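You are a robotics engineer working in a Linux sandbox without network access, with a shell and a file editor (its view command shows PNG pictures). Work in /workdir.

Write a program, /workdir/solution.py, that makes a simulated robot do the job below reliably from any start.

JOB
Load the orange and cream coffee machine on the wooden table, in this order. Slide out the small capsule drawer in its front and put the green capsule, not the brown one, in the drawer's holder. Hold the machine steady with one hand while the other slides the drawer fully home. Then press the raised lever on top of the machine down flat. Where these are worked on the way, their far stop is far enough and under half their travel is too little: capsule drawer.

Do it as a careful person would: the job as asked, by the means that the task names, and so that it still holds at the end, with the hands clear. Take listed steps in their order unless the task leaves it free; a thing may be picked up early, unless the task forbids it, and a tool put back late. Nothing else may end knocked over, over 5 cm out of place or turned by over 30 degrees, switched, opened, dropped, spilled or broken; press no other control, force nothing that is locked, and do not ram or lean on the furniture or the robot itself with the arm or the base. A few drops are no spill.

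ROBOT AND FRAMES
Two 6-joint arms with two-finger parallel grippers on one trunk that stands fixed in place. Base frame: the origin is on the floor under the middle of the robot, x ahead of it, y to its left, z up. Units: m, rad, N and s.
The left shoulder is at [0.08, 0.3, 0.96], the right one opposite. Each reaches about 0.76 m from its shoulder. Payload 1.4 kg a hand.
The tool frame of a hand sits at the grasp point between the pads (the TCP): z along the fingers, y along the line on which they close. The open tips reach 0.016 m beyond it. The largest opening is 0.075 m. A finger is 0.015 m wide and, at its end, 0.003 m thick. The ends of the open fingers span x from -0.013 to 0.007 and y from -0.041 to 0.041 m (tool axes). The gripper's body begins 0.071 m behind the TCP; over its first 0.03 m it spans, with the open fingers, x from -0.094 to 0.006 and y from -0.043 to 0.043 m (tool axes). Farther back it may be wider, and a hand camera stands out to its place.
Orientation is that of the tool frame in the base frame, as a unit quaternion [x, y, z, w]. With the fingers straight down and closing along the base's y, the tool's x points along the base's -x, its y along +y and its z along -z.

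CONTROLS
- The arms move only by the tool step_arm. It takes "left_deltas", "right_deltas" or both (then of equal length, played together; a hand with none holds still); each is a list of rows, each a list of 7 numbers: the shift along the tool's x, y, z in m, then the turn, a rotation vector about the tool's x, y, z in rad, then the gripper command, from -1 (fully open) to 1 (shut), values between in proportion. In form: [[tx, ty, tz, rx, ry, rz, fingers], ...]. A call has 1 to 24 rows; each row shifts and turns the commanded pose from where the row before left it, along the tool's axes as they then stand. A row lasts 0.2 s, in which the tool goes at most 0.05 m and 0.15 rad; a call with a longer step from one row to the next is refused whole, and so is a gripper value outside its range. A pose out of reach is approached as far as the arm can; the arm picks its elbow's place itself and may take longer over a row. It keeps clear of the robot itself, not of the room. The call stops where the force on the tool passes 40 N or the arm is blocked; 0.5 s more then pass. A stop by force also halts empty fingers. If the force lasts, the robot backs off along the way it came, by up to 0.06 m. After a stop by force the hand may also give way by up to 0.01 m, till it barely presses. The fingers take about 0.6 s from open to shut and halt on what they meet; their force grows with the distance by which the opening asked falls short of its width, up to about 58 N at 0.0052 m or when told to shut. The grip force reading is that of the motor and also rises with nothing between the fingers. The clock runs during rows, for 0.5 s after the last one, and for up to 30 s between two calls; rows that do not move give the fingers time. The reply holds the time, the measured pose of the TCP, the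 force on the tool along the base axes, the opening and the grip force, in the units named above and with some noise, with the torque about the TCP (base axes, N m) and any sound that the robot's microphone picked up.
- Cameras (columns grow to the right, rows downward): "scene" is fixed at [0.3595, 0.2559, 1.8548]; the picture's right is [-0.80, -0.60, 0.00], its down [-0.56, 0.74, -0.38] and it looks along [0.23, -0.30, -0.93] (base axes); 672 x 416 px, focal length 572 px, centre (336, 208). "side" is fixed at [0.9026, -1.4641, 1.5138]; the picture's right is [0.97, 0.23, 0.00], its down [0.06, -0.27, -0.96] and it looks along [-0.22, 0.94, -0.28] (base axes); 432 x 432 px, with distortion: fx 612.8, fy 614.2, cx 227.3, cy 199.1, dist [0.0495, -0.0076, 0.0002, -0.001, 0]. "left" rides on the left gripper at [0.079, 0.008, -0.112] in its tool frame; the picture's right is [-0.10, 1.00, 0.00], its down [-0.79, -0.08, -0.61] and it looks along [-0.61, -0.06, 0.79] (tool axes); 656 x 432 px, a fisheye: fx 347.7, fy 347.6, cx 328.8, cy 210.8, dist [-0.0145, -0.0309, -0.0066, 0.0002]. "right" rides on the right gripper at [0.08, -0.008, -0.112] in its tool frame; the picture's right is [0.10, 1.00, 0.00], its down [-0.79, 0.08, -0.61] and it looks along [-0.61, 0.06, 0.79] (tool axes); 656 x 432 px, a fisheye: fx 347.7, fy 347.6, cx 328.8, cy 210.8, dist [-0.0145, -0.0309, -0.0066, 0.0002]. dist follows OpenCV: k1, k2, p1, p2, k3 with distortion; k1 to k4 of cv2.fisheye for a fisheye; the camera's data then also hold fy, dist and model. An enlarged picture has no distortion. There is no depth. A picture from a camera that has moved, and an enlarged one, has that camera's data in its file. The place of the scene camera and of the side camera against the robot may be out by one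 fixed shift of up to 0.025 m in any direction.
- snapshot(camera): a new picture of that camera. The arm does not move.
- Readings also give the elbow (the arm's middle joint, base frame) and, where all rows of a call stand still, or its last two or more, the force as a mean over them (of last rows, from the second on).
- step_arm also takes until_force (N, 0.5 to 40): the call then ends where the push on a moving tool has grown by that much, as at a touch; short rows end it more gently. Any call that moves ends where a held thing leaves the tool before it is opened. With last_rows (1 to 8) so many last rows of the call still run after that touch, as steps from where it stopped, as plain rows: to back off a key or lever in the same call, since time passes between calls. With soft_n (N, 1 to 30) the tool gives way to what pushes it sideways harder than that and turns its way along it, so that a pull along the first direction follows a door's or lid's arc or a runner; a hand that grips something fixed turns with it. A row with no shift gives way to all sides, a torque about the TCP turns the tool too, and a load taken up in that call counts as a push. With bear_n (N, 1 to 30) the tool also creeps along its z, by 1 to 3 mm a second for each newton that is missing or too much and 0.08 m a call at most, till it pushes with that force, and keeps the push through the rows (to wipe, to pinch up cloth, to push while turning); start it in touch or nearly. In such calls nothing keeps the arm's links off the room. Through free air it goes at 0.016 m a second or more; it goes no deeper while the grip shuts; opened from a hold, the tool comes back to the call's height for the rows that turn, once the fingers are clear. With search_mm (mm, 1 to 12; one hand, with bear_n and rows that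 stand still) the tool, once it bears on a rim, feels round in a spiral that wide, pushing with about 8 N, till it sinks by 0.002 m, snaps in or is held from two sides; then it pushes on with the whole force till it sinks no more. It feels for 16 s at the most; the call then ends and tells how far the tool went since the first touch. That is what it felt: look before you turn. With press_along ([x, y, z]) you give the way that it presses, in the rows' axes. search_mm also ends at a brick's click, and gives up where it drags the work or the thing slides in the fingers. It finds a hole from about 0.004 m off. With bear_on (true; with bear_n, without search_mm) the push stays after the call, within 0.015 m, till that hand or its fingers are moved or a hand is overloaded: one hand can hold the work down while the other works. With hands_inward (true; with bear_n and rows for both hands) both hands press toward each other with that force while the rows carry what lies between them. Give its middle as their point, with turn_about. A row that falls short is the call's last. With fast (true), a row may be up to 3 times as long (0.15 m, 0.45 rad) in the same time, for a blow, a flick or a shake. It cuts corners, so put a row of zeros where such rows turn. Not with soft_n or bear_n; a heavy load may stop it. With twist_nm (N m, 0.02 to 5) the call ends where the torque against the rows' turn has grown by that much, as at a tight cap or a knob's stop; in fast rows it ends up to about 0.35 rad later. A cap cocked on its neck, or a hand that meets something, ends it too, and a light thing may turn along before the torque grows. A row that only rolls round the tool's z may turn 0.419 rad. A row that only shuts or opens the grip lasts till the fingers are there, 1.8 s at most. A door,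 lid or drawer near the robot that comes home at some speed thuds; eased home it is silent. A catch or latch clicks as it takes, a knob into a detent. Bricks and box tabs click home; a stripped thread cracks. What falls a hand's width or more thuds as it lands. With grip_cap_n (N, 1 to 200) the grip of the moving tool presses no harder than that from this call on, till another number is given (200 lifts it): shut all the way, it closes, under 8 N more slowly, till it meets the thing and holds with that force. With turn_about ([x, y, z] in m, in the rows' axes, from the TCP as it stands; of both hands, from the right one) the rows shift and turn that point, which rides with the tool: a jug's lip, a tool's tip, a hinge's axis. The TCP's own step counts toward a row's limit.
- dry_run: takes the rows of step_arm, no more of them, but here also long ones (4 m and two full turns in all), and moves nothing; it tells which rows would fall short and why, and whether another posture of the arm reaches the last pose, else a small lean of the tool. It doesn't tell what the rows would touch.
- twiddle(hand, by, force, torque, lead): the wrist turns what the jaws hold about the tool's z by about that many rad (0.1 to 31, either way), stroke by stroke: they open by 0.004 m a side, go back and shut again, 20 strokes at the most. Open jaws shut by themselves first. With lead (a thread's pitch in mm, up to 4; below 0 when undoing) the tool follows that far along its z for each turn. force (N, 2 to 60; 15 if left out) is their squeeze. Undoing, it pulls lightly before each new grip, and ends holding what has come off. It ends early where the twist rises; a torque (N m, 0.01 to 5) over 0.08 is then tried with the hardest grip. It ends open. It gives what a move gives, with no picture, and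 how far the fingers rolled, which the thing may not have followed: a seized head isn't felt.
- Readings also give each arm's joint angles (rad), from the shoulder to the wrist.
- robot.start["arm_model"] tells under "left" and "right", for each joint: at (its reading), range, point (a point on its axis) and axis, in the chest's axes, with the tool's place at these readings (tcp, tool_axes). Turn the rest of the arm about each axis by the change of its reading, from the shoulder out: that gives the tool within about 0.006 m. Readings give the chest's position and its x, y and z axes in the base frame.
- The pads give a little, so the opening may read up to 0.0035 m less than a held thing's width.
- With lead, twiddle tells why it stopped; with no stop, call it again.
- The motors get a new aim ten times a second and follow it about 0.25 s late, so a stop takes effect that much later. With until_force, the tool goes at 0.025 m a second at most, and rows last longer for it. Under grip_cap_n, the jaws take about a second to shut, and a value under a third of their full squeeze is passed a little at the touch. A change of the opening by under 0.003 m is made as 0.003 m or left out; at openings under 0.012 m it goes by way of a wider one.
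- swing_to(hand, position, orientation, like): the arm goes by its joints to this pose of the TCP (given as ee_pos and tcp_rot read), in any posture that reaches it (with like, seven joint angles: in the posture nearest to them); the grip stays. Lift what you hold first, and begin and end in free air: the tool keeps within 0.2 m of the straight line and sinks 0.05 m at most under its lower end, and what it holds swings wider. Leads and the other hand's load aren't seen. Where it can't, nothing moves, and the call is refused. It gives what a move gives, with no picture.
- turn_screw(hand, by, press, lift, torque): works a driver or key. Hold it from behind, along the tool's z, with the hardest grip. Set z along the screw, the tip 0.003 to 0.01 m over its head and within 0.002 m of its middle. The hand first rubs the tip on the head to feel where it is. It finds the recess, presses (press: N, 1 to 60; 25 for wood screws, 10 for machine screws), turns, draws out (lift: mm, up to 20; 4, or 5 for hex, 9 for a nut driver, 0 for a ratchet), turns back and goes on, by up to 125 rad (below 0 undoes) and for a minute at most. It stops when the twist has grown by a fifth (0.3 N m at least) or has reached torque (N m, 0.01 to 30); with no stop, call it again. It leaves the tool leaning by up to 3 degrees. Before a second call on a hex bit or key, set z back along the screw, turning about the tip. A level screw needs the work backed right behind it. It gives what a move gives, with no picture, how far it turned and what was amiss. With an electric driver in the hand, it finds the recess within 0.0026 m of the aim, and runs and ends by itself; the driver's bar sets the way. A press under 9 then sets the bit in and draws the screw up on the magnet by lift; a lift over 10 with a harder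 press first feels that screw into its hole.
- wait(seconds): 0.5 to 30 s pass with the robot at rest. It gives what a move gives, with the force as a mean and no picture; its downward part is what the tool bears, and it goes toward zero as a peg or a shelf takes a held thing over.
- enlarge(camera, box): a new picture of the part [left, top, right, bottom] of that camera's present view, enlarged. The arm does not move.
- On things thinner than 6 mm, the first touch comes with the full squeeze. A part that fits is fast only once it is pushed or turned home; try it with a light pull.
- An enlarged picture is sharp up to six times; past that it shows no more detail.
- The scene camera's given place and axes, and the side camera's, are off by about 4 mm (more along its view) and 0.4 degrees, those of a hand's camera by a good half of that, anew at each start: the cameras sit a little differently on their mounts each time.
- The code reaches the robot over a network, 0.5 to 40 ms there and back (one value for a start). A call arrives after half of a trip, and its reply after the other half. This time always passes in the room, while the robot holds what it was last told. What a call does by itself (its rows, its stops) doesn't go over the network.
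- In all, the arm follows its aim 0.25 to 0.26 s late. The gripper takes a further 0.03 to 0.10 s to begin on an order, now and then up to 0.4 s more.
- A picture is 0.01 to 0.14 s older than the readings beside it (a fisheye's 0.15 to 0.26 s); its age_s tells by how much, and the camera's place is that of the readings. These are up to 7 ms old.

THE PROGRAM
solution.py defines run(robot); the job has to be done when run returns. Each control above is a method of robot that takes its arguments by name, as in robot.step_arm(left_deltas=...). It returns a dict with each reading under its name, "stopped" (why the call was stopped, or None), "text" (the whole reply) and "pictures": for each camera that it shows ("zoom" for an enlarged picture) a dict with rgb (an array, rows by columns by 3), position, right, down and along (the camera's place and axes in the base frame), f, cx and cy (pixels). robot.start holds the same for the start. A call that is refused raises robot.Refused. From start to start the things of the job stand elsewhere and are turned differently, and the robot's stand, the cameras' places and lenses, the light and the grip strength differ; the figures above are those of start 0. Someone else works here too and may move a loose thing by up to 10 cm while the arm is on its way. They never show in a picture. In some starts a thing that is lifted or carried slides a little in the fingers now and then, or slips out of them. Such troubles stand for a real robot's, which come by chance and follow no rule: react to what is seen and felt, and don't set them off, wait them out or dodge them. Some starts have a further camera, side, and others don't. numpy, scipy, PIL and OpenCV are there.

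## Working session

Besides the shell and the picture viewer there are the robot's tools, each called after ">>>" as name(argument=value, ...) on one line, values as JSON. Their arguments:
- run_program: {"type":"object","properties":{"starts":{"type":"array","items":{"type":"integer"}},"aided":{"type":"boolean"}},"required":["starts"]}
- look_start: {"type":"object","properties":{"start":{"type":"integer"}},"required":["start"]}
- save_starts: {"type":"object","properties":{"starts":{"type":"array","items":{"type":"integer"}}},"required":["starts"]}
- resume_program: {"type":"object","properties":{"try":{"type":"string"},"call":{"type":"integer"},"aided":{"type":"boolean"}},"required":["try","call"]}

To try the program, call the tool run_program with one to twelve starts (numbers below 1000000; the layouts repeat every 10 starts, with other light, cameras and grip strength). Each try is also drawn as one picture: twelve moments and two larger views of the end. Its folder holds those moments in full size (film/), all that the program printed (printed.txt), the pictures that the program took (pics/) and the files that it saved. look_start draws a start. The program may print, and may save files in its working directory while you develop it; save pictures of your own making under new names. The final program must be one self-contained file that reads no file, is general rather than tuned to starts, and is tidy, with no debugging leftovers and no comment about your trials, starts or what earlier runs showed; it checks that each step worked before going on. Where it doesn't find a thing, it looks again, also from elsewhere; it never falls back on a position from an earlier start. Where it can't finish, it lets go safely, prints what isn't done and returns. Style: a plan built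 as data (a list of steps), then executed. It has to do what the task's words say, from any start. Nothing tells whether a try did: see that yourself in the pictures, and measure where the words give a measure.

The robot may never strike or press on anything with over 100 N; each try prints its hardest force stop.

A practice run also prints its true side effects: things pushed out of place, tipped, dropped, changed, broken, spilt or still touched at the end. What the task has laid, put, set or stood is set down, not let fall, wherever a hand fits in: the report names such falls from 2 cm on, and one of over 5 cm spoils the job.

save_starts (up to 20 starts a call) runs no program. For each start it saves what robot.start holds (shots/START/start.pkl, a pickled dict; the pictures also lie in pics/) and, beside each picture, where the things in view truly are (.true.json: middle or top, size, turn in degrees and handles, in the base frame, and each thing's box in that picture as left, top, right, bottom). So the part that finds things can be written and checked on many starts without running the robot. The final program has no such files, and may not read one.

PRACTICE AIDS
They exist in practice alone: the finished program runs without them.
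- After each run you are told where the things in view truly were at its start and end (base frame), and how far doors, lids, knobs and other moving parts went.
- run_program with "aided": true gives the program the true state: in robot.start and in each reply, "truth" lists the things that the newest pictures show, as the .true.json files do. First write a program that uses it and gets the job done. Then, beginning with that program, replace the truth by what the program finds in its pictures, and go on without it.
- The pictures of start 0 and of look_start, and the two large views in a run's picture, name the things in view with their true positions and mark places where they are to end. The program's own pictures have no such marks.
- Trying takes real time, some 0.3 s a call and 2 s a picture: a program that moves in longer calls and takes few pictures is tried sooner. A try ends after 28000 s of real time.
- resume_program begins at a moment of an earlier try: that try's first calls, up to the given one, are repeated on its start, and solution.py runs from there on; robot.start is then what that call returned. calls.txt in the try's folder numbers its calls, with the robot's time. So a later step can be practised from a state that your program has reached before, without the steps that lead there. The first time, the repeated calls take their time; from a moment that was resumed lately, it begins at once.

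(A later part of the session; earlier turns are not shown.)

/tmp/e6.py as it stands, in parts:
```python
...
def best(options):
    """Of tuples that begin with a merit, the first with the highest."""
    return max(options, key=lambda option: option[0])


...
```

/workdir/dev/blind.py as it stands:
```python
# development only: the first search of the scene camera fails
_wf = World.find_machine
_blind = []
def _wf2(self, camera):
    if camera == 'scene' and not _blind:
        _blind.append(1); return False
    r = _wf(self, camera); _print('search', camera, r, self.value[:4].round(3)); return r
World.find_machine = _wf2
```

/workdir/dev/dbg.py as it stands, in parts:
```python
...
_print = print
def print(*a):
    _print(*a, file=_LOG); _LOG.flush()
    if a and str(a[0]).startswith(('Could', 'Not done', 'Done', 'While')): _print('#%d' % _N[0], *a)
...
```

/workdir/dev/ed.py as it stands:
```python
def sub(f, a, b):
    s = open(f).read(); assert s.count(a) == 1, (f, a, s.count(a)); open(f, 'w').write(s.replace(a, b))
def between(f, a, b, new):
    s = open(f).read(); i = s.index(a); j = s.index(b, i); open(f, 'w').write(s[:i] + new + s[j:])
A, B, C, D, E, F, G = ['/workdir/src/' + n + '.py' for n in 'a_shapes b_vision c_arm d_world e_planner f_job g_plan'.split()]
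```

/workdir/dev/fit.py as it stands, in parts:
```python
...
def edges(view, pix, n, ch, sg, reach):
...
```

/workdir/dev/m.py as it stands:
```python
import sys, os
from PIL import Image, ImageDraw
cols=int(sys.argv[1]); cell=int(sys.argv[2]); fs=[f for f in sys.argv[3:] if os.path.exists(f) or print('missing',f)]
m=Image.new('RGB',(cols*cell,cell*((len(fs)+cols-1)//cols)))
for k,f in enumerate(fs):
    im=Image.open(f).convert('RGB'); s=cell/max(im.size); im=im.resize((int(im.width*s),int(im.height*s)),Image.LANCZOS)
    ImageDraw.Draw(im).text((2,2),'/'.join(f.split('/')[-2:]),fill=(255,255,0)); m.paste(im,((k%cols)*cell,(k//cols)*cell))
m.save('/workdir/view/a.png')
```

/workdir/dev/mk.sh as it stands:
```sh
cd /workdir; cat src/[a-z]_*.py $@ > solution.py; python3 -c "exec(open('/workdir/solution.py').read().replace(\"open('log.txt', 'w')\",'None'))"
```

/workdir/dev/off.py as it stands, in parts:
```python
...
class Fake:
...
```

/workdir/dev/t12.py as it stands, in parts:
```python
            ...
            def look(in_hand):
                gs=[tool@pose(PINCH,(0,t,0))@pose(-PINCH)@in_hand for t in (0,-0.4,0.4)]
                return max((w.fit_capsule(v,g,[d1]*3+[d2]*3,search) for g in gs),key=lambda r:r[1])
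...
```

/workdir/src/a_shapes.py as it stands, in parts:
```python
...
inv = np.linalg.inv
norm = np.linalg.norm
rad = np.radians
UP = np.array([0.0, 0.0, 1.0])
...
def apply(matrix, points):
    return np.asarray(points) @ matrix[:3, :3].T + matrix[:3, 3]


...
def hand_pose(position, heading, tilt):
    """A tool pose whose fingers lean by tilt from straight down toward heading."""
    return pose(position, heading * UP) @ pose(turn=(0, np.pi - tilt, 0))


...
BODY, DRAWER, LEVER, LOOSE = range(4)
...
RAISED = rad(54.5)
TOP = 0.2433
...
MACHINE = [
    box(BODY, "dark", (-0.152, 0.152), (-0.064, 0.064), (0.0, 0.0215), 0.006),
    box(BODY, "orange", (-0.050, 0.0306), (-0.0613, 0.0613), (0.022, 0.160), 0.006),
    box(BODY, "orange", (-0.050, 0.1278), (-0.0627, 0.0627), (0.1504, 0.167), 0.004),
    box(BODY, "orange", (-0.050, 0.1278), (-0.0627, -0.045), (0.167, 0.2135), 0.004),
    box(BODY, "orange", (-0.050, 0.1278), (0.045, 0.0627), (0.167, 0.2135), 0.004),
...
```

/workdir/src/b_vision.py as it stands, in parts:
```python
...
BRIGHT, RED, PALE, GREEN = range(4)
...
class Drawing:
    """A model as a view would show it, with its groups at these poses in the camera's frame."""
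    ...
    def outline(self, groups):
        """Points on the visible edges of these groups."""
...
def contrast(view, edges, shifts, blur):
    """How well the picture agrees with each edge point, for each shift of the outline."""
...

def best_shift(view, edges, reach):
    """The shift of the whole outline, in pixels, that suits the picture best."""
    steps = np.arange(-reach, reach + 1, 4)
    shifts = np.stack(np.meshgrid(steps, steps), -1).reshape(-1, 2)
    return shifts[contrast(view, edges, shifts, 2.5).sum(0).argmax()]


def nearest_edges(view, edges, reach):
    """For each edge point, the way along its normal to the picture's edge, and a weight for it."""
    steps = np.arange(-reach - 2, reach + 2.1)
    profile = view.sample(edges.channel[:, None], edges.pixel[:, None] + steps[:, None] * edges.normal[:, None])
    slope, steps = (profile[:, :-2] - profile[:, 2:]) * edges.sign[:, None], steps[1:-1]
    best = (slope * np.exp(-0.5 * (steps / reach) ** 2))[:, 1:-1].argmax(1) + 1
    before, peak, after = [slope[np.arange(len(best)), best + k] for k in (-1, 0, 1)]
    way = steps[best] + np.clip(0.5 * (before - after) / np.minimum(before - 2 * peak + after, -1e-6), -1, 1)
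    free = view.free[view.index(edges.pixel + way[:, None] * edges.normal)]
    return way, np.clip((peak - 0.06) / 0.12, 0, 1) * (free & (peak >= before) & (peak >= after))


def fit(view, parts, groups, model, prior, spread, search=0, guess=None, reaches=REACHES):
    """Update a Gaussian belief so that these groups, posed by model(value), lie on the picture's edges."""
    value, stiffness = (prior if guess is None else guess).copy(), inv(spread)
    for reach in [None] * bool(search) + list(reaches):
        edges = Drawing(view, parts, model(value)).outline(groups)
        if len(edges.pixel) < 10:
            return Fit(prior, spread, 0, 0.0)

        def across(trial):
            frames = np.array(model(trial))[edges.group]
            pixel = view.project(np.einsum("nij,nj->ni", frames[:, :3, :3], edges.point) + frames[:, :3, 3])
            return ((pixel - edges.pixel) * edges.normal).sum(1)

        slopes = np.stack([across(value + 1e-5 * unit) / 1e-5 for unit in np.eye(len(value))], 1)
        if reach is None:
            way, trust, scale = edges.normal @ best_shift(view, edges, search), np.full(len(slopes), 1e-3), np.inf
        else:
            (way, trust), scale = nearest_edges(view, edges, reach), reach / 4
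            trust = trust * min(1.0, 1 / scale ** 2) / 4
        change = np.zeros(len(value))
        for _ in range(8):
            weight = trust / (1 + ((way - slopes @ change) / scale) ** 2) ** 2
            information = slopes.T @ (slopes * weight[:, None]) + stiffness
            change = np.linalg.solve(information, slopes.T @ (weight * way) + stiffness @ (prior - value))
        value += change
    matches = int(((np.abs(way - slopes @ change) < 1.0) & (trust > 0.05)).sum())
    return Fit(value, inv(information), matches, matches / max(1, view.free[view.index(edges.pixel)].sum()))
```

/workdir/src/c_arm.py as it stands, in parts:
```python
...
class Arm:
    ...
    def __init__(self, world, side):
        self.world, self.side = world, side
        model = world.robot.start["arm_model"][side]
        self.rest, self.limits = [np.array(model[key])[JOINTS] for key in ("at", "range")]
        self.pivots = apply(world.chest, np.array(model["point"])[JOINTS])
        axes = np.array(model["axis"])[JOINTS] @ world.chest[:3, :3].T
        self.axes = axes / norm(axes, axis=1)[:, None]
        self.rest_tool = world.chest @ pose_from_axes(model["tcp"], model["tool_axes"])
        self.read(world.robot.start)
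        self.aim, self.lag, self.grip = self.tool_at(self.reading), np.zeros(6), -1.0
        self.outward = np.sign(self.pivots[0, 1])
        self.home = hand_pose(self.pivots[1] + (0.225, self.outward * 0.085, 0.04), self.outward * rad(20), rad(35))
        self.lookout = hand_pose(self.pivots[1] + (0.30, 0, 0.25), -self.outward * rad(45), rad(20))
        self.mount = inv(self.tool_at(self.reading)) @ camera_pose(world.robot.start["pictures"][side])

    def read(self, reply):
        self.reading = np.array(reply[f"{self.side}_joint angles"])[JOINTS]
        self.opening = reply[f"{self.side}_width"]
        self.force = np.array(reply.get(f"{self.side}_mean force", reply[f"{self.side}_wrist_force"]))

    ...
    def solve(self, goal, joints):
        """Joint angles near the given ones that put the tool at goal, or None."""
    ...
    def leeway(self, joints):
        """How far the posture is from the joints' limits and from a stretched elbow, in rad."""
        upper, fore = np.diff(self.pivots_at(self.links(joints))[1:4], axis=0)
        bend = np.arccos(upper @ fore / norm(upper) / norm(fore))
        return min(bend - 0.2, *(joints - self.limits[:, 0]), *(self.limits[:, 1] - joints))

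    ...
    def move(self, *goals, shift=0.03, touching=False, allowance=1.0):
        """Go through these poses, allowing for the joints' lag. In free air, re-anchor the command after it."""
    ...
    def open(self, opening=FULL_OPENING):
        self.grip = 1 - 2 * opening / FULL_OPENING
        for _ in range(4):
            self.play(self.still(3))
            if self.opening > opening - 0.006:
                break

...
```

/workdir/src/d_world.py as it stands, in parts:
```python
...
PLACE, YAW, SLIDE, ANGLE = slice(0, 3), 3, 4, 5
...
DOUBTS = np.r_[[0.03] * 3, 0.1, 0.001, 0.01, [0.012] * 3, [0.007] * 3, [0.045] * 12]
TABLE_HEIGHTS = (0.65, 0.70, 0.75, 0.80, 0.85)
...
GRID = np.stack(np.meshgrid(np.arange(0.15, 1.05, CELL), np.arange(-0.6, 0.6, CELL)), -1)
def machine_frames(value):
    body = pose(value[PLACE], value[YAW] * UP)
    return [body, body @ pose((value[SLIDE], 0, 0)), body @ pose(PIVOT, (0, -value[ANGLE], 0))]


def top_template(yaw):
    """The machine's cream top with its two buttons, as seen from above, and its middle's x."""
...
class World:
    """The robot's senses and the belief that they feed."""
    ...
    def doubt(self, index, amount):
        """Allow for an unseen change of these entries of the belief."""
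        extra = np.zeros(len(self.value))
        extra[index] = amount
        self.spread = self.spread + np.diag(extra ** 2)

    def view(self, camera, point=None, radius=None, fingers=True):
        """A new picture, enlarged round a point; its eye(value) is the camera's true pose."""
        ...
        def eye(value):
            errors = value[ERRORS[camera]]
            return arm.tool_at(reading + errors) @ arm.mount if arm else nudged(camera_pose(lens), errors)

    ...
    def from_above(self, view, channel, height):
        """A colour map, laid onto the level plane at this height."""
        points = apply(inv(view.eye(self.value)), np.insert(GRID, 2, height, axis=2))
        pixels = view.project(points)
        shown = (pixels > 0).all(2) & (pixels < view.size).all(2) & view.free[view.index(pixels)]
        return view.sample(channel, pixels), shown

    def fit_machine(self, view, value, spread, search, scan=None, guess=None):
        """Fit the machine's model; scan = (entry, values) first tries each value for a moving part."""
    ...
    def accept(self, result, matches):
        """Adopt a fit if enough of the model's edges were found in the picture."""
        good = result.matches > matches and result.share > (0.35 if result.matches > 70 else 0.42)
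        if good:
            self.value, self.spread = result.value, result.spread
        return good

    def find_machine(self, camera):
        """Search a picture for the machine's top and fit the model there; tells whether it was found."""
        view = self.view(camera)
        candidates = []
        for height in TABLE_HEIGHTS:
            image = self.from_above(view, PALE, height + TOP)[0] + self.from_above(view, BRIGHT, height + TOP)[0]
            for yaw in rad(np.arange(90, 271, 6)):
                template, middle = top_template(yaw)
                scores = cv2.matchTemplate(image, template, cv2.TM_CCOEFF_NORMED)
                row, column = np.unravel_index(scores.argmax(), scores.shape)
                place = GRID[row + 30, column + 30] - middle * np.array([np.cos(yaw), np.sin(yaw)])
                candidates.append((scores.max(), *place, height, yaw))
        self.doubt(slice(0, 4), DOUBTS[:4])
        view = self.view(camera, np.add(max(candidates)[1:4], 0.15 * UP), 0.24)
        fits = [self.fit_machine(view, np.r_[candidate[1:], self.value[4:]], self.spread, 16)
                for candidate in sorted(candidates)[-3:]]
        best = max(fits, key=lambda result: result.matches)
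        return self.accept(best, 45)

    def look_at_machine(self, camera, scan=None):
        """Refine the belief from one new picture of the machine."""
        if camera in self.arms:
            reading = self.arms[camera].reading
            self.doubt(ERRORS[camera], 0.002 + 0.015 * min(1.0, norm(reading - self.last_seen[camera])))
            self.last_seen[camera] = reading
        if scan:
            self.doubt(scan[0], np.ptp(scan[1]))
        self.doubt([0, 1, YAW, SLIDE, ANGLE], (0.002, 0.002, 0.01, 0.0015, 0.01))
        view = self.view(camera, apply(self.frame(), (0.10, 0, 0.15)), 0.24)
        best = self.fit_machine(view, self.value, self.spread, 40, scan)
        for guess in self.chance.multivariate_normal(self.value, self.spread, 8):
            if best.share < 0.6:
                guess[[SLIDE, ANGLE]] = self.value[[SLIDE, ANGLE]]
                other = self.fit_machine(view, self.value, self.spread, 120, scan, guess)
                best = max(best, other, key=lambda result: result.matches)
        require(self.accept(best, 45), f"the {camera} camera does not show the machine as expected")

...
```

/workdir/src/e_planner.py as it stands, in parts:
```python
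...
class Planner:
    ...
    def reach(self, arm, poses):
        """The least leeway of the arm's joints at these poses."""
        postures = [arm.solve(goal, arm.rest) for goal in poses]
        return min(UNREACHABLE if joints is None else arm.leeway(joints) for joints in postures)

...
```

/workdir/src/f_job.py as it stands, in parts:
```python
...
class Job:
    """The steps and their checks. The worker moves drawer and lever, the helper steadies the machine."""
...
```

```bash
cd /workdir && cat > /tmp/lo.py <<'EOF'
exec(open('/workdir/dev/off.py').read())
R=Fake(0); j=Job(R); w=j.world; a=w.arms['left']; out=[]
for dx,dy,dz,t,h in itertools.product((0.25,0.3,0.35),(0,-0.08),(0.1,0.15,0.2,0.25,0.3),(25,35,45,55),(35,45)):
    T=hand_pose(a.pivots[1]+(dx,dy,dz),-rad(h),rad(t)); q=a.solve(T,a.rest)
    if q is None or a.leeway(q)<0.15: continue
    C=T@a.mount; v=apply(inv(C),np.array([(0.62,0,0.99),(0.55,0.1,0.99),(0.55,-0.12,0.99),(0.62,0,0.8)])); d=C[:3,3]-(0.62,0,0.99)
    out.append((round(np.degrees(np.arcsin(d[2]/norm(d)))),dx,dy,dz,t,h,round(a.leeway(q),2),np.degrees(np.arctan2(v[:,:2],v[:,2:])).round().astype(int).tolist()))
for o in sorted(out)[::-1][:12]: print(o)
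EOF
python3 /tmp/lo.py
```

```text
(27, 0.35, -0.08, 0.25, 55, 45, np.float64(0.25), [[-3, -29], [-1, -38], [-18, -26], [-5, -46]])
(27, 0.35, -0.08, 0.25, 55, 35, np.float64(0.38), [[-10, -29], [-7, -38], [-26, -27], [-12, -46]])
(25, 0.3, -0.08, 0.25, 55, 45, np.float64(0.26), [[2, -28], [5, -36], [-13, -25], [0, -44]])
(25, 0.3, -0.08, 0.25, 55, 35, np.float64(0.37), [[-5, -28], [-1, -35], [-21, -26], [-7, -44]])
(24, 0.35, 0, 0.25, 55, 35, np.float64(0.21), [[-16, -26], [-16, -33], [-29, -24], [-18, -43]])
(24, 0.35, -0.08, 0.2, 45, 45, np.float64(0.23), [[-2, -17], [0, -25], [-16, -14], [-3, -34]])
(24, 0.35, -0.08, 0.2, 45, 35, np.float64(0.33), [[-8, -17], [-5, -25], [-23, -15], [-9, -34]])
(24, 0.25, -0.08, 0.25, 55, 45, np.float64(0.22), [[6, -27], [10, -34], [-8, -24], [4, -42]])
(24, 0.25, -0.08, 0.25, 55, 35, np.float64(0.33), [[-1, -26], [4, -32], [-16, -24], [-3, -42]])
(23, 0.3, 0, 0.25, 55, 35, np.float64(0.19), [[-12, -25], [-10, -31], [-25, -23], [-14, -41]])
(23, 0.3, -0.08, 0.2, 45, 45, np.float64(0.25), [[3, -15], [6, -23], [-11, -13], [1, -32]])
(23, 0.3, -0.08, 0.2, 45, 35, np.float64(0.33), [[-4, -15], [0, -22], [-18, -13], [-5, -32]])
```

```bash
cd /workdir && cat > /tmp/e9.py <<'EOF'
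exec(open('/workdir/dev/ed.py').read())
sub(C,'self.lookout = hand_pose(self.pivots[1] + (0.30, 0, 0.25), -self.outward * rad(45), rad(20))','self.lookout = hand_pose(self.pivots[1] + (0.27, -self.outward * 0.04, 0.17), -self.outward * rad(40), rad(42))')
EOF
python3 /tmp/e9.py; cat > dev/look.py <<'EOF'
# development only: save the pictures from the lookouts
def run(robot):
    import pickle
    w = World(robot); out = []
    for arm in w.arms.values(): arm.move(arm.home)
    for arm in w.arms.values():
        arm.move(arm.lookout)
        v = w.view(arm.side)
        out.append((arm.side, v.pic, {s: a.reading for s, a in w.arms.items()}))
        _print(arm.side, w.find_machine(arm.side), w.value[:4].round(3))
        w.value, w.spread = np.zeros(len(DOUBTS)), np.diag(DOUBTS ** 2); w.value[ANGLE] = RAISED
        arm.move(arm.home)
    pickle.dump((dict(robot.start), out), open('look.pkl', 'wb'))
EOF
sh dev/mk.sh dev/dbg.py dev/look.py
```

```text
(no output)
```

>>> run_program(starts=[3,4,8], aided=true)

```text
start 3: the program ran to its end; ended at 15 s after 12 calls; force stops 0; side effects: none; picture: runs/030_start3/film.png
truly, at the start (base frame, m): capsule drawer middle [0.59, -0.011, 0.924], slid to 0.0001 (shut 0.0, open 0.072); coffee capsule middle [0.447, 0.048, 0.764], turned -90.0 degrees; capsule holder top [0.613, -0.013, 0.924], turned -95.0 degrees; capsule coffee machine middle [0.704, -0.021, 0.871], turned -95.0 degrees; piercing lever middle [0.676, -0.019, 1.079], turned to 54.3 degrees (shut 0.0, open 55.0); coffee capsule middle [0.396, -0.028, 0.764], turned 135.0 degrees; long coffee button middle [0.608, -0.052, 0.995], slid to -0.0 (shut 0.0, open 0.002); tea towel middle [0.572, -0.573, 1.037], its own corners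 [[0.661, -0.478, 0.911], [0.473, -0.657, 0.913], [0.491, -0.667, 0.918], [0.67, -0.483, 0.921]], 6% lying open; short coffee button middle [0.615, 0.026, 0.995], slid to -0.0 (shut 0.0, open 0.002); capsule coffee machine plug middle [0.807, -0.31, 0.771], turned 134.0 degrees
truly, at the end (base frame, m): capsule drawer middle [0.59, -0.011, 0.924], slid to 0.0001 (shut 0.0, open 0.072); coffee capsule middle [0.447, 0.048, 0.764], turned -90.0 degrees; capsule holder top [0.613, -0.013, 0.924], turned -95.0 degrees; capsule coffee machine middle [0.704, -0.021, 0.871], turned -95.0 degrees; piercing lever middle [0.676, -0.019, 1.079], turned to 54.3 degrees (shut 0.0, open 55.0); tea towel middle [0.572, -0.573, 1.037], its own corners [[0.661, -0.478, 0.911], [0.473, -0.657, 0.913], [0.491, -0.667, 0.918], [0.67, -0.483, 0.921]], 6% lying open; coffee capsule middle [0.396, -0.028, 0.764], turned 135.0 degrees
truly, parts that move: capsule drawer slides from 0 (shut) to 72 (open) mm: 0.1 at the start, 0.1 to 0.1 on the way, 0.1 at the end; piercing lever turns from 0 (shut) to 55 (open) degrees: 54.3 at the start, 54.3 to 54.3 on the way, 54.3 at the end; long coffee button slides from 0 (shut) to 2 (open) mm: -0 at the start, -0 to -0 on the way, -0 at the end; short coffee button slides from 0 (shut) to 2 (open) mm: -0 at the start, -0 to -0 on the way, -0 at the end
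left False [0. 0. 0. 0.]
right False [0. 0. 0. 0.]

start 4: the program ran to its end; ended at 15 s after 12 calls; force stops 0; side effects: none; picture: runs/030_start4/film.png
truly, at the start (base frame, m): capsule drawer middle [0.521, -0.111, 0.924], slid to 0.0001 (shut 0.0, open 0.072); coffee capsule middle [0.397, -0.132, 0.764], turned -99.0 degrees; capsule holder top [0.539, -0.097, 0.924], turned -52.0 degrees; capsule coffee machine middle [0.611, -0.041, 0.871], turned -52.0 degrees; piercing lever middle [0.589, -0.058, 1.079], turned to 54.3 degrees (shut 0.0, open 55.0); coffee capsule middle [0.4, -0.24, 0.764], turned -180.0 degrees; crumb of crust middle [0.375, 0.24, 0.752], turned 180.0 degrees; crumb of crust middle [0.328, 0.244, 0.753], turned -46.0 degrees; crumb of crust middle [0.35, 0.224, 0.752], turned -113.0 degrees; napkin middle [0.377, 0.387, 0.751], its own corners [[0.52, 0.525, 0.751], [0.26, 0.532, 0.753], [0.245, 0.266, 0.751], [0.505, 0.259, 0.752]], 100% lying open; crumb of crust middle [0.305, 0.228, 0.751], turned 22.0 degrees; mandarin middle [0.608, 0.27, 0.779], turned 180.0 degrees; long coffee button middle [0.562, -0.128, 0.995], slid to -0.0 (shut 0.0, open 0.002); fruit bowl middle [0.65, 0.27, 0.779], turned -180.0 degrees; short coffee button middle [0.514, -0.067, 0.995], slid to -0.0 (shut 0.0, open 0.002); mandarin middle [0.663, 0.242, 0.778], turned 180.0 degrees
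truly, at the end (base frame, m): capsule drawer middle [0.521, -0.111, 0.924], slid to 0.0001 (shut 0.0, open 0.072); coffee capsule middle [0.397, -0.132, 0.764], turned -99.0 degrees; capsule holder top [0.539, -0.097, 0.924], turned -52.0 degrees; capsule coffee machine middle [0.611, -0.041, 0.871], turned -52.0 degrees; piercing lever middle [0.589, -0.058, 1.079], turned to 54.3 degrees (shut 0.0, open 55.0); napkin middle [0.377, 0.387, 0.751], its own corners [[0.52, 0.525, 0.751], [0.26, 0.532, 0.753], [0.245, 0.266, 0.751], [0.505, 0.259, 0.752]], 100% lying open; crumb of crust middle [0.328, 0.244, 0.753], turned -46.0 degrees; coffee capsule middle [0.4, -0.24, 0.764], turned -180.0 degrees; crumb of crust middle [0.305, 0.228, 0.751], turned 22.0 degrees; crumb of crust middle [0.375, 0.24, 0.752], turned 180.0 degrees; crumb of crust middle [0.35, 0.224, 0.752], turned -113.0 degrees; long coffee button middle [0.562, -0.128, 0.995], slid to -0.0 (shut 0.0, open 0.002); short coffee button middle [0.514, -0.067, 0.995], slid to -0.0 (shut 0.0, open 0.002); mandarin middle [0.608, 0.27, 0.779], turned 180.0 degrees; baguette middle [0.65, 0.48, 0.776], turned 180.0 degrees; fruit bowl middle [0.65, 0.27, 0.779], turned -180.0 degrees
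truly, parts that move: capsule drawer slides from 0 (shut) to 72 (open) mm: 0.1 at the start, 0.1 to 0.1 on the way, 0.1 at the end; piercing lever turns from 0 (shut) to 55 (open) degrees: 54.3 at the start, 54.3 to 54.3 on the way, 54.3 at the end; long coffee button slides from 0 (shut) to 2 (open) mm: -0 at the start, -0 to -0 on the way, -0 at the end; short coffee button slides from 0 (shut) to 2 (open) mm: -0 at the start, -0 to -0 on the way, -0 at the end
left False [0. 0. 0. 0.]
right False [0. 0. 0. 0.]

start 8: the program ran to its end; ended at 15 s after 12 calls; force stops 0; side effects: none; picture: runs/030_start8/film.png
truly, at the start (base frame, m): capsule drawer middle [0.552, -0.026, 0.924], slid to 0.0001 (shut 0.0, open 0.072); coffee capsule middle [0.404, -0.208, 0.764], turned 95.0 degrees; capsule holder top [0.572, -0.039, 0.924], turned -124.0 degrees; capsule coffee machine middle [0.647, -0.09, 0.871], turned -124.0 degrees; piercing lever middle [0.624, -0.075, 1.079], turned to 54.3 degrees (shut 0.0, open 55.0); coffee capsule middle [0.4, -0.29, 0.764], turned -180.0 degrees; napkin middle [0.377, 0.337, 0.751], its own corners [[0.52, 0.475, 0.751], [0.26, 0.482, 0.753], [0.245, 0.216, 0.751], [0.505, 0.209, 0.752]], 100% lying open; crumb of crust middle [0.375, 0.19, 0.752], turned 180.0 degrees; crumb of crust middle [0.328, 0.194, 0.753], turned -46.0 degrees; crumb of crust middle [0.35, 0.174, 0.752], turned -113.0 degrees; crumb of crust middle [0.305, 0.178, 0.751], turned 22.0 degrees; mandarin middle [0.608, 0.22, 0.779], turned 180.0 degrees; fruit bowl middle [0.65, 0.22, 0.779], turned -180.0 degrees; mandarin middle [0.672, 0.249, 0.779], turned -179.0 degrees; long coffee button middle [0.548, -0.07, 0.995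], slid to -0.0 (shut 0.0, open 0.002); baguette middle [0.65, 0.43, 0.776], turned 180.0 degrees
truly, at the end (base frame, m): capsule drawer middle [0.552, -0.026, 0.924], slid to 0.0001 (shut 0.0, open 0.072); coffee capsule middle [0.404, -0.208, 0.764], turned 95.0 degrees; capsule holder top [0.572, -0.039, 0.924], turned -124.0 degrees; capsule coffee machine middle [0.647, -0.09, 0.871], turned -124.0 degrees; piercing lever middle [0.624, -0.075, 1.079], turned to 54.3 degrees (shut 0.0, open 55.0); napkin middle [0.377, 0.337, 0.751], its own corners [[0.52, 0.475, 0.751], [0.26, 0.482, 0.753], [0.245, 0.216, 0.751], [0.505, 0.209, 0.752]], 100% lying open; coffee capsule middle [0.4, -0.29, 0.764], turned -180.0 degrees; crumb of crust middle [0.328, 0.194, 0.753], turned -46.0 degrees; crumb of crust middle [0.375, 0.19, 0.752], turned 180.0 degrees; crumb of crust middle [0.305, 0.178, 0.751], turned 22.0 degrees; crumb of crust middle [0.35, 0.174, 0.752], turned -113.0 degrees; long coffee button middle [0.548, -0.07, 0.995], slid to -0.0 (shut 0.0, open 0.002); mandarin middle [0.608, 0.22, 0.779], turned 180.0 degrees; baguette middle [0.65, 0.43, 0.776], turned 180.0 degrees; fruit bowl middle [0.65, 0.22, 0.779], turned -180.0 degrees; mandarin middle [0.672, 0.249, 0.779], turned -179.0 degrees
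truly, parts that move: capsule drawer slides from 0 (shut) to 72 (open) mm: 0.1 at the start, 0.1 to 0.1 on the way, 0.1 at the end; piercing lever turns from 0 (shut) to 55 (open) degrees: 54.3 at the start, 54.3 to 54.3 on the way, 54.3 at the end; long coffee button slides from 0 (shut) to 2 (open) mm: -0 at the start, -0 to -0 on the way, -0 at the end; short coffee button slides from 0 (shut) to 2 (open) mm: -0 at the start, -0 to -0 on the way, -0 at the end
left False [0. 0. 0. 0.]
right False [0. 0. 0. 0.]
```

```bash
cd /workdir && ls runs/030_start3/*.jpg; python3 dev/m.py 3 420 runs/030_start3/p004.jpg runs/030_start4/p004.jpg runs/030_start8/p009.jpg
```

```text
runs/030_start3/p004.jpg
runs/030_start3/p005.jpg
runs/030_start3/p006.jpg
runs/030_start3/p009.jpg
runs/030_start3/p010.jpg
runs/030_start3/p011.jpg
runs/030_start3/v006_m.jpg
runs/030_start3/v011_m.jpg
```

View /workdir/view/a.png

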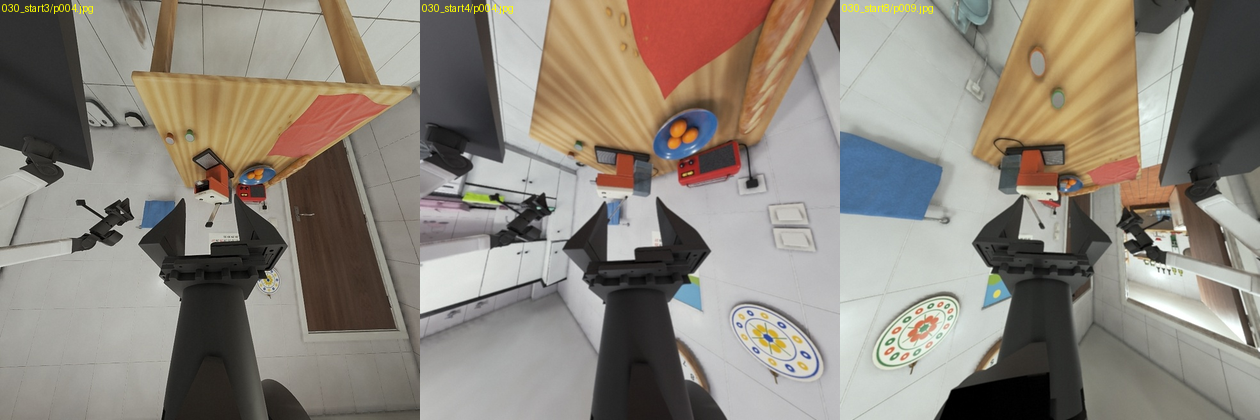

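```bash
cd /workdir && cat > /tmp/e10.py <<'EOF'
exec(open('/workdir/dev/ed.py').read())
between(B,'def best_shift(view, edges, reach):','def nearest_edges','''def best_shift(view, edges, reach):
    """(agreement, shift in pixels) of the shift of the whole outline that suits the picture best."""
    steps = np.arange(-reach, reach + 1, 4)
    shifts = np.stack(np.meshgrid(steps, steps), -1).reshape(-1, 2)
    agreement = contrast(view, edges, shifts, 2.5).sum(0)
    return agreement.max(), shifts[agreement.argmax()]


''')
sub(B,'''            way, trust, scale = edges.normal @ best_shift(view, edges, search), np.full(len(slopes), 1e-3), np.inf
''','''            way, trust, scale = edges.normal @ best_shift(view, edges, search)[1], np.full(len(slopes), 1e-3), np.inf
''')
between(D,'    def find_machine(self, camera):','    def look_at_machine','''    def places_by_top(self):
        """Likely (x, y, z, yaw) of the machine, the likeliest last, from a search for its top from above."""
        view, places = self.view("scene"), []
        for height in TABLE_HEIGHTS:
            image = self.from_above(view, PALE, height + TOP)[0] + self.from_above(view, BRIGHT, height + TOP)[0]
            for yaw in rad(np.arange(90, 271, 6)):
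                template, middle = top_template(yaw)
                scores = cv2.matchTemplate(image, template, cv2.TM_CCOEFF_NORMED)
                row, column = np.unravel_index(scores.argmax(), scores.shape)
                place = GRID[row + 30, column + 30] - middle * np.array([np.cos(yaw), np.sin(yaw)])
                places.append((scores.max(), *place, height, yaw))
        return np.array(sorted(places))[-3:, 1:]

    def places_by_outline(self, view):
        """Likely (x, y, z, yaw) of the machine, from a search for its outline within the arms' reach."""
        def agreement(place):
            frames = [inv(view.eye(self.value)) @ frame for frame in machine_frames(np.r_[place, self.value[4:]])]
            return best_shift(view, Drawing(view, MACHINE, frames).outline([BODY]), 60)[0]

        places = itertools.product(np.arange(0.5, 0.8, 0.07), np.arange(-0.21, 0.22, 0.07), TABLE_HEIGHTS[2:3],
                                   rad(np.arange(120, 241, 12)))
        return sorted(places, key=agreement)[-12:]

    def find_machine(self, camera):
        """Search a camera's view for the machine and fit the model there; tells whether it was found."""
        self.doubt(slice(0, 4), DOUBTS[:4])
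        if camera in self.arms:
            view = self.view(camera, (0.62, 0.0, 0.88), 0.3)
            places, search = self.places_by_outline(view), 60
        else:
            places, search = self.places_by_top(), 16
            view = self.view(camera, places[-1, :3] + 0.15 * UP, 0.24)
        fits = [self.fit_machine(view, np.r_[place, self.value[4:]], self.spread, search) for place in places]
        return self.accept(max(fits, key=lambda result: result.matches), 45)

''')
s=open('/workdir/dev/look.py').read()
s=s.replace("v = w.view(arm.side)","v = w.view(arm.side, (0.62, 0.0, 0.88), 0.3)").replace("w.value[:4].round(3))","w.value[:4].round(3), _time.process_time())")
open('/workdir/dev/look.py','w').write(s)
EOF
python3 /tmp/e10.py; sh dev/mk.sh dev/dbg.py dev/look.py
```

```text
(no output)
```

>>> run_program(starts=[3,4,8], aided=true)

```text
start 3: the program ran to its end; ended at 27 s after 10 calls; force stops 0; side effects: none; picture: runs/031_start3/film.png
truly, at the start (base frame, m): capsule drawer middle [0.59, -0.011, 0.924], slid to 0.0001 (shut 0.0, open 0.072); coffee capsule middle [0.447, 0.048, 0.764], turned -90.0 degrees; capsule holder top [0.613, -0.013, 0.924], turned -95.0 degrees; capsule coffee machine middle [0.704, -0.021, 0.871], turned -95.0 degrees; piercing lever middle [0.676, -0.019, 1.079], turned to 54.3 degrees (shut 0.0, open 55.0); coffee capsule middle [0.396, -0.028, 0.764], turned 135.0 degrees; long coffee button middle [0.608, -0.052, 0.995], slid to -0.0 (shut 0.0, open 0.002); tea towel middle [0.572, -0.573, 1.037], its own corners [[0.661, -0.478, 0.911], [0.473, -0.657, 0.913], [0.491, -0.667, 0.918], [0.67, -0.483, 0.921]], 6% lying open; short coffee button middle [0.615, 0.026, 0.995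], slid to -0.0 (shut 0.0, open 0.002); capsule coffee machine plug middle [0.807, -0.31, 0.771], turned 134.0 degrees
truly, at the end (base frame, m): capsule drawer middle [0.59, -0.011, 0.924], slid to 0.0001 (shut 0.0, open 0.072); coffee capsule middle [0.447, 0.048, 0.764], turned -90.0 degrees; capsule holder top [0.613, -0.013, 0.924], turned -95.0 degrees; capsule coffee machine middle [0.704, -0.021, 0.871], turned -95.0 degrees; piercing lever middle [0.676, -0.019, 1.079], turned to 54.3 degrees (shut 0.0, open 55.0); tea towel middle [0.572, -0.573, 1.037], its own corners [[0.661, -0.478, 0.911], [0.473, -0.657, 0.913], [0.491, -0.667, 0.918], [0.67, -0.483, 0.921]], 6% lying open; coffee capsule middle [0.396, -0.028, 0.764], turned 135.0 degrees
truly, parts that move: capsule drawer slides from 0 (shut) to 72 (open) mm: 0.1 at the start, 0.1 to 0.1 on the way, 0.1 at the end; piercing lever turns from 0 (shut) to 55 (open) degrees: 54.3 at the start, 54.3 to 54.3 on the way, 54.3 at the end; long coffee button slides from 0 (shut) to 2 (open) mm: -0 at the start, -0 to -0 on the way, -0 at the end; short coffee button slides from 0 (shut) to 2 (open) mm: -0 at the start, -0 to -0 on the way, -0 at the end
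left True [0.721 0.001 0.749 3.095] 6.827553194
right True [ 0.716 -0.026  0.76   3.028] 13.39666019

start 4: the program ran to its end; ended at 27 s after 10 calls; force stops 0; side effects: none; picture: runs/031_start4/film.png
truly, at the start (base frame, m): capsule drawer middle [0.521, -0.111, 0.924], slid to 0.0001 (shut 0.0, open 0.072); coffee capsule middle [0.397, -0.132, 0.764], turned -99.0 degrees; capsule holder top [0.539, -0.097, 0.924], turned -52.0 degrees; capsule coffee machine middle [0.611, -0.041, 0.871], turned -52.0 degrees; piercing lever middle [0.589, -0.058, 1.079], turned to 54.3 degrees (shut 0.0, open 55.0); coffee capsule middle [0.4, -0.24, 0.764], turned -180.0 degrees; crumb of crust middle [0.375, 0.24, 0.752], turned 180.0 degrees; crumb of crust middle [0.328, 0.244, 0.753], turned -46.0 degrees; crumb of crust middle [0.35, 0.224, 0.752], turned -113.0 degrees; napkin middle [0.377, 0.387, 0.751], its own corners [[0.52, 0.525, 0.751], [0.26, 0.532, 0.753], [0.245, 0.266, 0.751], [0.505, 0.259, 0.752]], 100% lying open; crumb of crust middle [0.305, 0.228, 0.751], turned 22.0 degrees; mandarin middle [0.608, 0.27, 0.779], turned 180.0 degrees; long coffee button middle [0.562, -0.128, 0.995], slid to -0.0 (shut 0.0, open 0.002); fruit bowl middle [0.65, 0.27, 0.779], turned -180.0 degrees; short coffee button middle [0.514, -0.067, 0.995], slid to -0.0 (shut 0.0, open 0.002); mandarin middle [0.663, 0.242, 0.778], turned 180.0 degrees
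truly, at the end (base frame, m): capsule drawer middle [0.521, -0.111, 0.924], slid to 0.0001 (shut 0.0, open 0.072); coffee capsule middle [0.397, -0.132, 0.764], turned -99.0 degrees; capsule holder top [0.539, -0.097, 0.924], turned -52.0 degrees; capsule coffee machine middle [0.611, -0.041, 0.871], turned -52.0 degrees; piercing lever middle [0.589, -0.058, 1.079], turned to 54.3 degrees (shut 0.0, open 55.0); napkin middle [0.377, 0.387, 0.751], its own corners [[0.52, 0.525, 0.751], [0.26, 0.532, 0.753], [0.245, 0.266, 0.751], [0.505, 0.259, 0.752]], 100% lying open; crumb of crust middle [0.328, 0.244, 0.753], turned -46.0 degrees; coffee capsule middle [0.4, -0.24, 0.764], turned -180.0 degrees; crumb of crust middle [0.305, 0.228, 0.751], turned 22.0 degrees; crumb of crust middle [0.375, 0.24, 0.752], turned 180.0 degrees; crumb of crust middle [0.35, 0.224, 0.752], turned -113.0 degrees; long coffee button middle [0.562, -0.128, 0.995], slid to -0.0 (shut 0.0, open 0.002); short coffee button middle [0.514, -0.067, 0.995], slid to -0.0 (shut 0.0, open 0.002); mandarin middle [0.608, 0.27, 0.779], turned 180.0 degrees; baguette middle [0.65, 0.48, 0.776], turned 180.0 degrees; fruit bowl middle [0.65, 0.27, 0.779], turned -180.0 degrees
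truly, parts that move: capsule drawer slides from 0 (shut) to 72 (open) mm: 0.1 at the start, 0.1 to 0.1 on the way, 0.1 at the end; piercing lever turns from 0 (shut) to 55 (open) degrees: 54.3 at the start, 54.3 to 54.3 on the way, 54.3 at the end; long coffee button slides from 0 (shut) to 2 (open) mm: -0 at the start, -0 to -0 on the way, -0 at the end; short coffee button slides from 0 (shut) to 2 (open) mm: -0 at the start, -0 to -0 on the way, -0 at the end
left True [ 0.603 -0.059  0.758  3.768] 6.877532809
right True [ 0.619 -0.05   0.749  3.784] 13.506843545

start 8: the program ran to its end; ended at 27 s after 10 calls; force stops 0; side effects: none; picture: runs/031_start8/film.png
truly, at the start (base frame, m): capsule drawer middle [0.552, -0.026, 0.924], slid to 0.0001 (shut 0.0, open 0.072); coffee capsule middle [0.404, -0.208, 0.764], turned 95.0 degrees; capsule holder top [0.572, -0.039, 0.924], turned -124.0 degrees; capsule coffee machine middle [0.647, -0.09, 0.871], turned -124.0 degrees; piercing lever middle [0.624, -0.075, 1.079], turned to 54.3 degrees (shut 0.0, open 55.0); coffee capsule middle [0.4, -0.29, 0.764], turned -180.0 degrees; napkin middle [0.377, 0.337, 0.751], its own corners [[0.52, 0.475, 0.751], [0.26, 0.482, 0.753], [0.245, 0.216, 0.751], [0.505, 0.209, 0.752]], 100% lying open; crumb of crust middle [0.375, 0.19, 0.752], turned 180.0 degrees; crumb of crust middle [0.328, 0.194, 0.753], turned -46.0 degrees; crumb of crust middle [0.35, 0.174, 0.752], turned -113.0 degrees; crumb of crust middle [0.305, 0.178, 0.751], turned 22.0 degrees; mandarin middle [0.608, 0.22, 0.779], turned 180.0 degrees; fruit bowl middle [0.65, 0.22, 0.779], turned -180.0 degrees; mandarin middle [0.672, 0.249, 0.779], turned -179.0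 degrees; long coffee button middle [0.548, -0.07, 0.995], slid to -0.0 (shut 0.0, open 0.002); baguette middle [0.65, 0.43, 0.776], turned 180.0 degrees
truly, at the end (base frame, m): capsule drawer middle [0.552, -0.026, 0.924], slid to 0.0001 (shut 0.0, open 0.072); coffee capsule middle [0.404, -0.208, 0.764], turned 95.0 degrees; capsule holder top [0.572, -0.039, 0.924], turned -124.0 degrees; capsule coffee machine middle [0.647, -0.09, 0.871], turned -124.0 degrees; piercing lever middle [0.624, -0.075, 1.079], turned to 54.3 degrees (shut 0.0, open 55.0); napkin middle [0.377, 0.337, 0.751], its own corners [[0.52, 0.475, 0.751], [0.26, 0.482, 0.753], [0.245, 0.216, 0.751], [0.505, 0.209, 0.752]], 100% lying open; coffee capsule middle [0.4, -0.29, 0.764], turned -180.0 degrees; crumb of crust middle [0.328, 0.194, 0.753], turned -46.0 degrees; crumb of crust middle [0.305, 0.178, 0.751], turned 22.0 degrees; crumb of crust middle [0.375, 0.19, 0.752], turned 180.0 degrees; crumb of crust middle [0.35, 0.174, 0.752], turned -113.0 degrees; long coffee button middle [0.548, -0.07, 0.995], slid to -0.0 (shut 0.0, open 0.002); mandarin middle [0.608, 0.22, 0.779], turned 180.0 degrees; baguette middle [0.65, 0.43, 0.776], turned 180.0 degrees; fruit bowl middle [0.65, 0.22, 0.779], turned -180.0 degrees; mandarin middle [0.672, 0.249, 0.779], turned -179.0 degrees
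truly, parts that move: capsule drawer slides from 0 (shut) to 72 (open) mm: 0.1 at the start, 0.1 to 0.1 on the way, 0.1 at the end; piercing lever turns from 0 (shut) to 55 (open) degrees: 54.3 at the start, 54.3 to 54.3 on the way, 54.3 at the end; long coffee button slides from 0 (shut) to 2 (open) mm: -0 at the start, -0 to -0 on the way, -0 at the end; short coffee button slides from 0 (shut) to 2 (open) mm: -0 at the start, -0 to -0 on the way, -0 at the end
left True [ 0.667 -0.076  0.747  2.577] 6.907713797
right True [ 0.654 -0.088  0.749  2.528] 13.657533323
```

```bash
cd /workdir && sh dev/mk.sh dev/dbg.py dev/blind.py
```

```text
(no output)
```

>>> run_program(starts=[407,419], aided=true)

```text
start 407: the program ran to its end; ended at 239 s after 151 calls; force stops 0; side effects: none; picture: runs/032_start407/film.png
truly, at the start (base frame, m): capsule drawer middle [0.506, 0.04, 0.924], slid to 0.0 (shut 0.0, open 0.072); coffee capsule middle [0.381, -0.09, 0.764], turned -112.0 degrees; capsule holder top [0.528, 0.032, 0.924], turned -109.0 degrees; capsule coffee machine middle [0.614, 0.003, 0.871], turned -109.0 degrees; piercing lever middle [0.588, 0.012, 1.079], turned to 54.3 degrees (shut 0.0, open 55.0); coffee capsule middle [0.4, -0.24, 0.764], turned -180.0 degrees; crumb of crust middle [0.375, 0.24, 0.752], turned 180.0 degrees; napkin middle [0.377, 0.387, 0.751], its own corners [[0.52, 0.525, 0.751], [0.26, 0.532, 0.753], [0.245, 0.266, 0.751], [0.505, 0.259, 0.752]], 100% lying open; crumb of crust middle [0.328, 0.244, 0.753], turned -46.0 degrees; crumb of crust middle [0.35, 0.224, 0.752], turned -113.0 degrees; crumb of crust middle [0.305, 0.228, 0.751], turned 22.0 degrees; mandarin middle [0.608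, 0.27, 0.779], turned 180.0 degrees; fruit bowl middle [0.65, 0.27, 0.779], turned -180.0 degrees; mandarin middle [0.663, 0.242, 0.778], turned 180.0 degrees; mandarin middle [0.672, 0.299, 0.779], turned -179.0 degrees; short coffee button middle [0.539, 0.07, 0.995], slid to -0.0 (shut 0.0, open 0.002)
truly, at the end (base frame, m): capsule drawer middle [0.505, 0.039, 0.924], slid to 0.0 (shut 0.0, open 0.072); coffee capsule middle [0.527, 0.035, 0.939], turned -80.0 degrees; capsule holder top [0.528, 0.032, 0.924], turned -108.0 degrees; capsule coffee machine middle [0.614, 0.003, 0.871], turned -108.0 degrees; piercing lever middle [0.55, 0.024, 1.003], turned to 0.3 degrees (shut 0.0, open 55.0); napkin middle [0.377, 0.387, 0.751], its own corners [[0.52, 0.525, 0.751], [0.26, 0.532, 0.753], [0.245, 0.266, 0.751], [0.505, 0.259, 0.752]], 100% lying open; coffee capsule middle [0.4, -0.24, 0.764], turned -180.0 degrees; crumb of crust middle [0.328, 0.244, 0.753], turned -46.0 degrees; crumb of crust middle [0.375, 0.24, 0.752], turned 180.0 degrees; crumb of crust middle [0.305, 0.228, 0.751], turned 22.0 degrees; crumb of crust middle [0.35, 0.224, 0.752], turned -113.0 degrees; mandarin middle [0.608, 0.27, 0.779], turned 180.0 degrees; short coffee button middle [0.538, 0.069, 0.995], slid to -0.0 (shut 0.0, open 0.002); baguette middle [0.65, 0.48, 0.776], turned 180.0 degrees; fruit bowl middle [0.65, 0.27, 0.779], turned -180.0 degrees; long coffee button middle [0.513, -0.005, 0.995], slid to -0.0 (shut 0.0, open 0.002)
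truly, parts that move: capsule drawer slides from 0 (shut) to 72 (open) mm: 0 at the start, 0 to 71.6 on the way, 0 at the end; piercing lever turns from 0 (shut) to 55 (open) degrees: 54.3 at the start, 0.3 to 54.5 on the way, 0.3 at the end; short coffee button slides from 0 (shut) to 2 (open) mm: -0 at the start, -0 to -0 on the way, -0 at the end; long coffee button slides from 0 (shut) to 2 (open) mm: -0 at the start, -0 to -0 on the way, -0 at the end
search left True [0.621 0.003 0.749 2.833]
#151 Done: the capsule is in, the drawer is home and the lever is flat.

start 419: the program ran to its end; ended at 253 s after 156 calls; force stops 0; side effects: none; picture: runs/032_start419/film.png
truly, at the start (base frame, m): capsule drawer middle [0.517, 0.012, 0.924], slid to 0.0001 (shut 0.0, open 0.072); coffee capsule middle [0.385, -0.064, 0.764], turned -62.0 degrees; capsule holder top [0.54, 0.006, 0.924], turned -105.0 degrees; capsule coffee machine middle [0.627, -0.018, 0.871], turned -105.0 degrees; piercing lever middle [0.6, -0.01, 1.079], turned to 54.3 degrees (shut 0.0, open 55.0); coffee capsule middle [0.4, -0.24, 0.764], turned -180.0 degrees; crumb of crust middle [0.375, 0.24, 0.752], turned 180.0 degrees; crumb of crust middle [0.328, 0.244, 0.753], turned -46.0 degrees; napkin middle [0.377, 0.387, 0.751], its own corners [[0.52, 0.525, 0.751], [0.26, 0.532, 0.753], [0.245, 0.266, 0.751], [0.505, 0.259, 0.752]], 100% lying open; crumb of crust middle [0.35, 0.224, 0.752], turned -113.0 degrees; crumb of crust middle [0.305, 0.228, 0.751], turned 22.0 degrees; mandarin middle [0.608, 0.27, 0.779], turned 180.0 degrees; fruit bowl middle [0.65, 0.27, 0.779], turned -180.0 degrees; mandarin middle [0.663, 0.242, 0.778], turned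 180.0 degrees; mandarin middle [0.672, 0.299, 0.779], turned -179.0 degrees; short coffee button middle [0.548, 0.044, 0.995], slid to -0.0 (shut 0.0, open 0.002)
truly, at the end (base frame, m): capsule drawer middle [0.517, 0.012, 0.924], slid to 0.0 (shut 0.0, open 0.072); coffee capsule middle [0.538, 0.006, 0.939], turned -117.0 degrees; capsule holder top [0.54, 0.006, 0.924], turned -105.0 degrees; capsule coffee machine middle [0.627, -0.017, 0.871], turned -105.0 degrees; piercing lever middle [0.562, 0.0, 1.003], turned to 0.4 degrees (shut 0.0, open 55.0); napkin middle [0.377, 0.387, 0.751], its own corners [[0.52, 0.525, 0.751], [0.26, 0.532, 0.753], [0.245, 0.266, 0.751], [0.505, 0.259, 0.752]], 100% lying open; crumb of crust middle [0.328, 0.244, 0.753], turned -46.0 degrees; coffee capsule middle [0.4, -0.24, 0.764], turned -180.0 degrees; crumb of crust middle [0.375, 0.24, 0.752], turned 180.0 degrees; crumb of crust middle [0.305, 0.228, 0.751], turned 22.0 degrees; crumb of crust middle [0.35, 0.224, 0.752], turned -113.0 degrees; mandarin middle [0.608, 0.27, 0.779], turned 180.0 degrees; short coffee button middle [0.548, 0.044, 0.995], slid to -0.0 (shut 0.0, open 0.002); baguette middle [0.65, 0.48, 0.776], turned 180.0 degrees; fruit bowl middle [0.65, 0.27, 0.779], turned -180.0 degrees; long coffee button middle [0.527, -0.031, 0.995], slid to -0.0 (shut 0.0, open 0.002)
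truly, parts that move: capsule drawer slides from 0 (shut) to 72 (open) mm: 0.1 at the start, 0 to 70.5 on the way, 0 at the end; piercing lever turns from 0 (shut) to 55 (open) degrees: 54.3 at the start, 0.4 to 54.4 on the way, 0.4 at the end; short coffee button slides from 0 (shut) to 2 (open) mm: -0 at the start, -0 to -0 on the way, -0 at the end; long coffee button slides from 0 (shut) to 2 (open) mm: -0 at the start, -0 to -0 on the way, -0 at the end
search left True [0.65  0.013 0.756 2.943]
#156 Done: the capsule is in, the drawer is home and the lever is flat.
```

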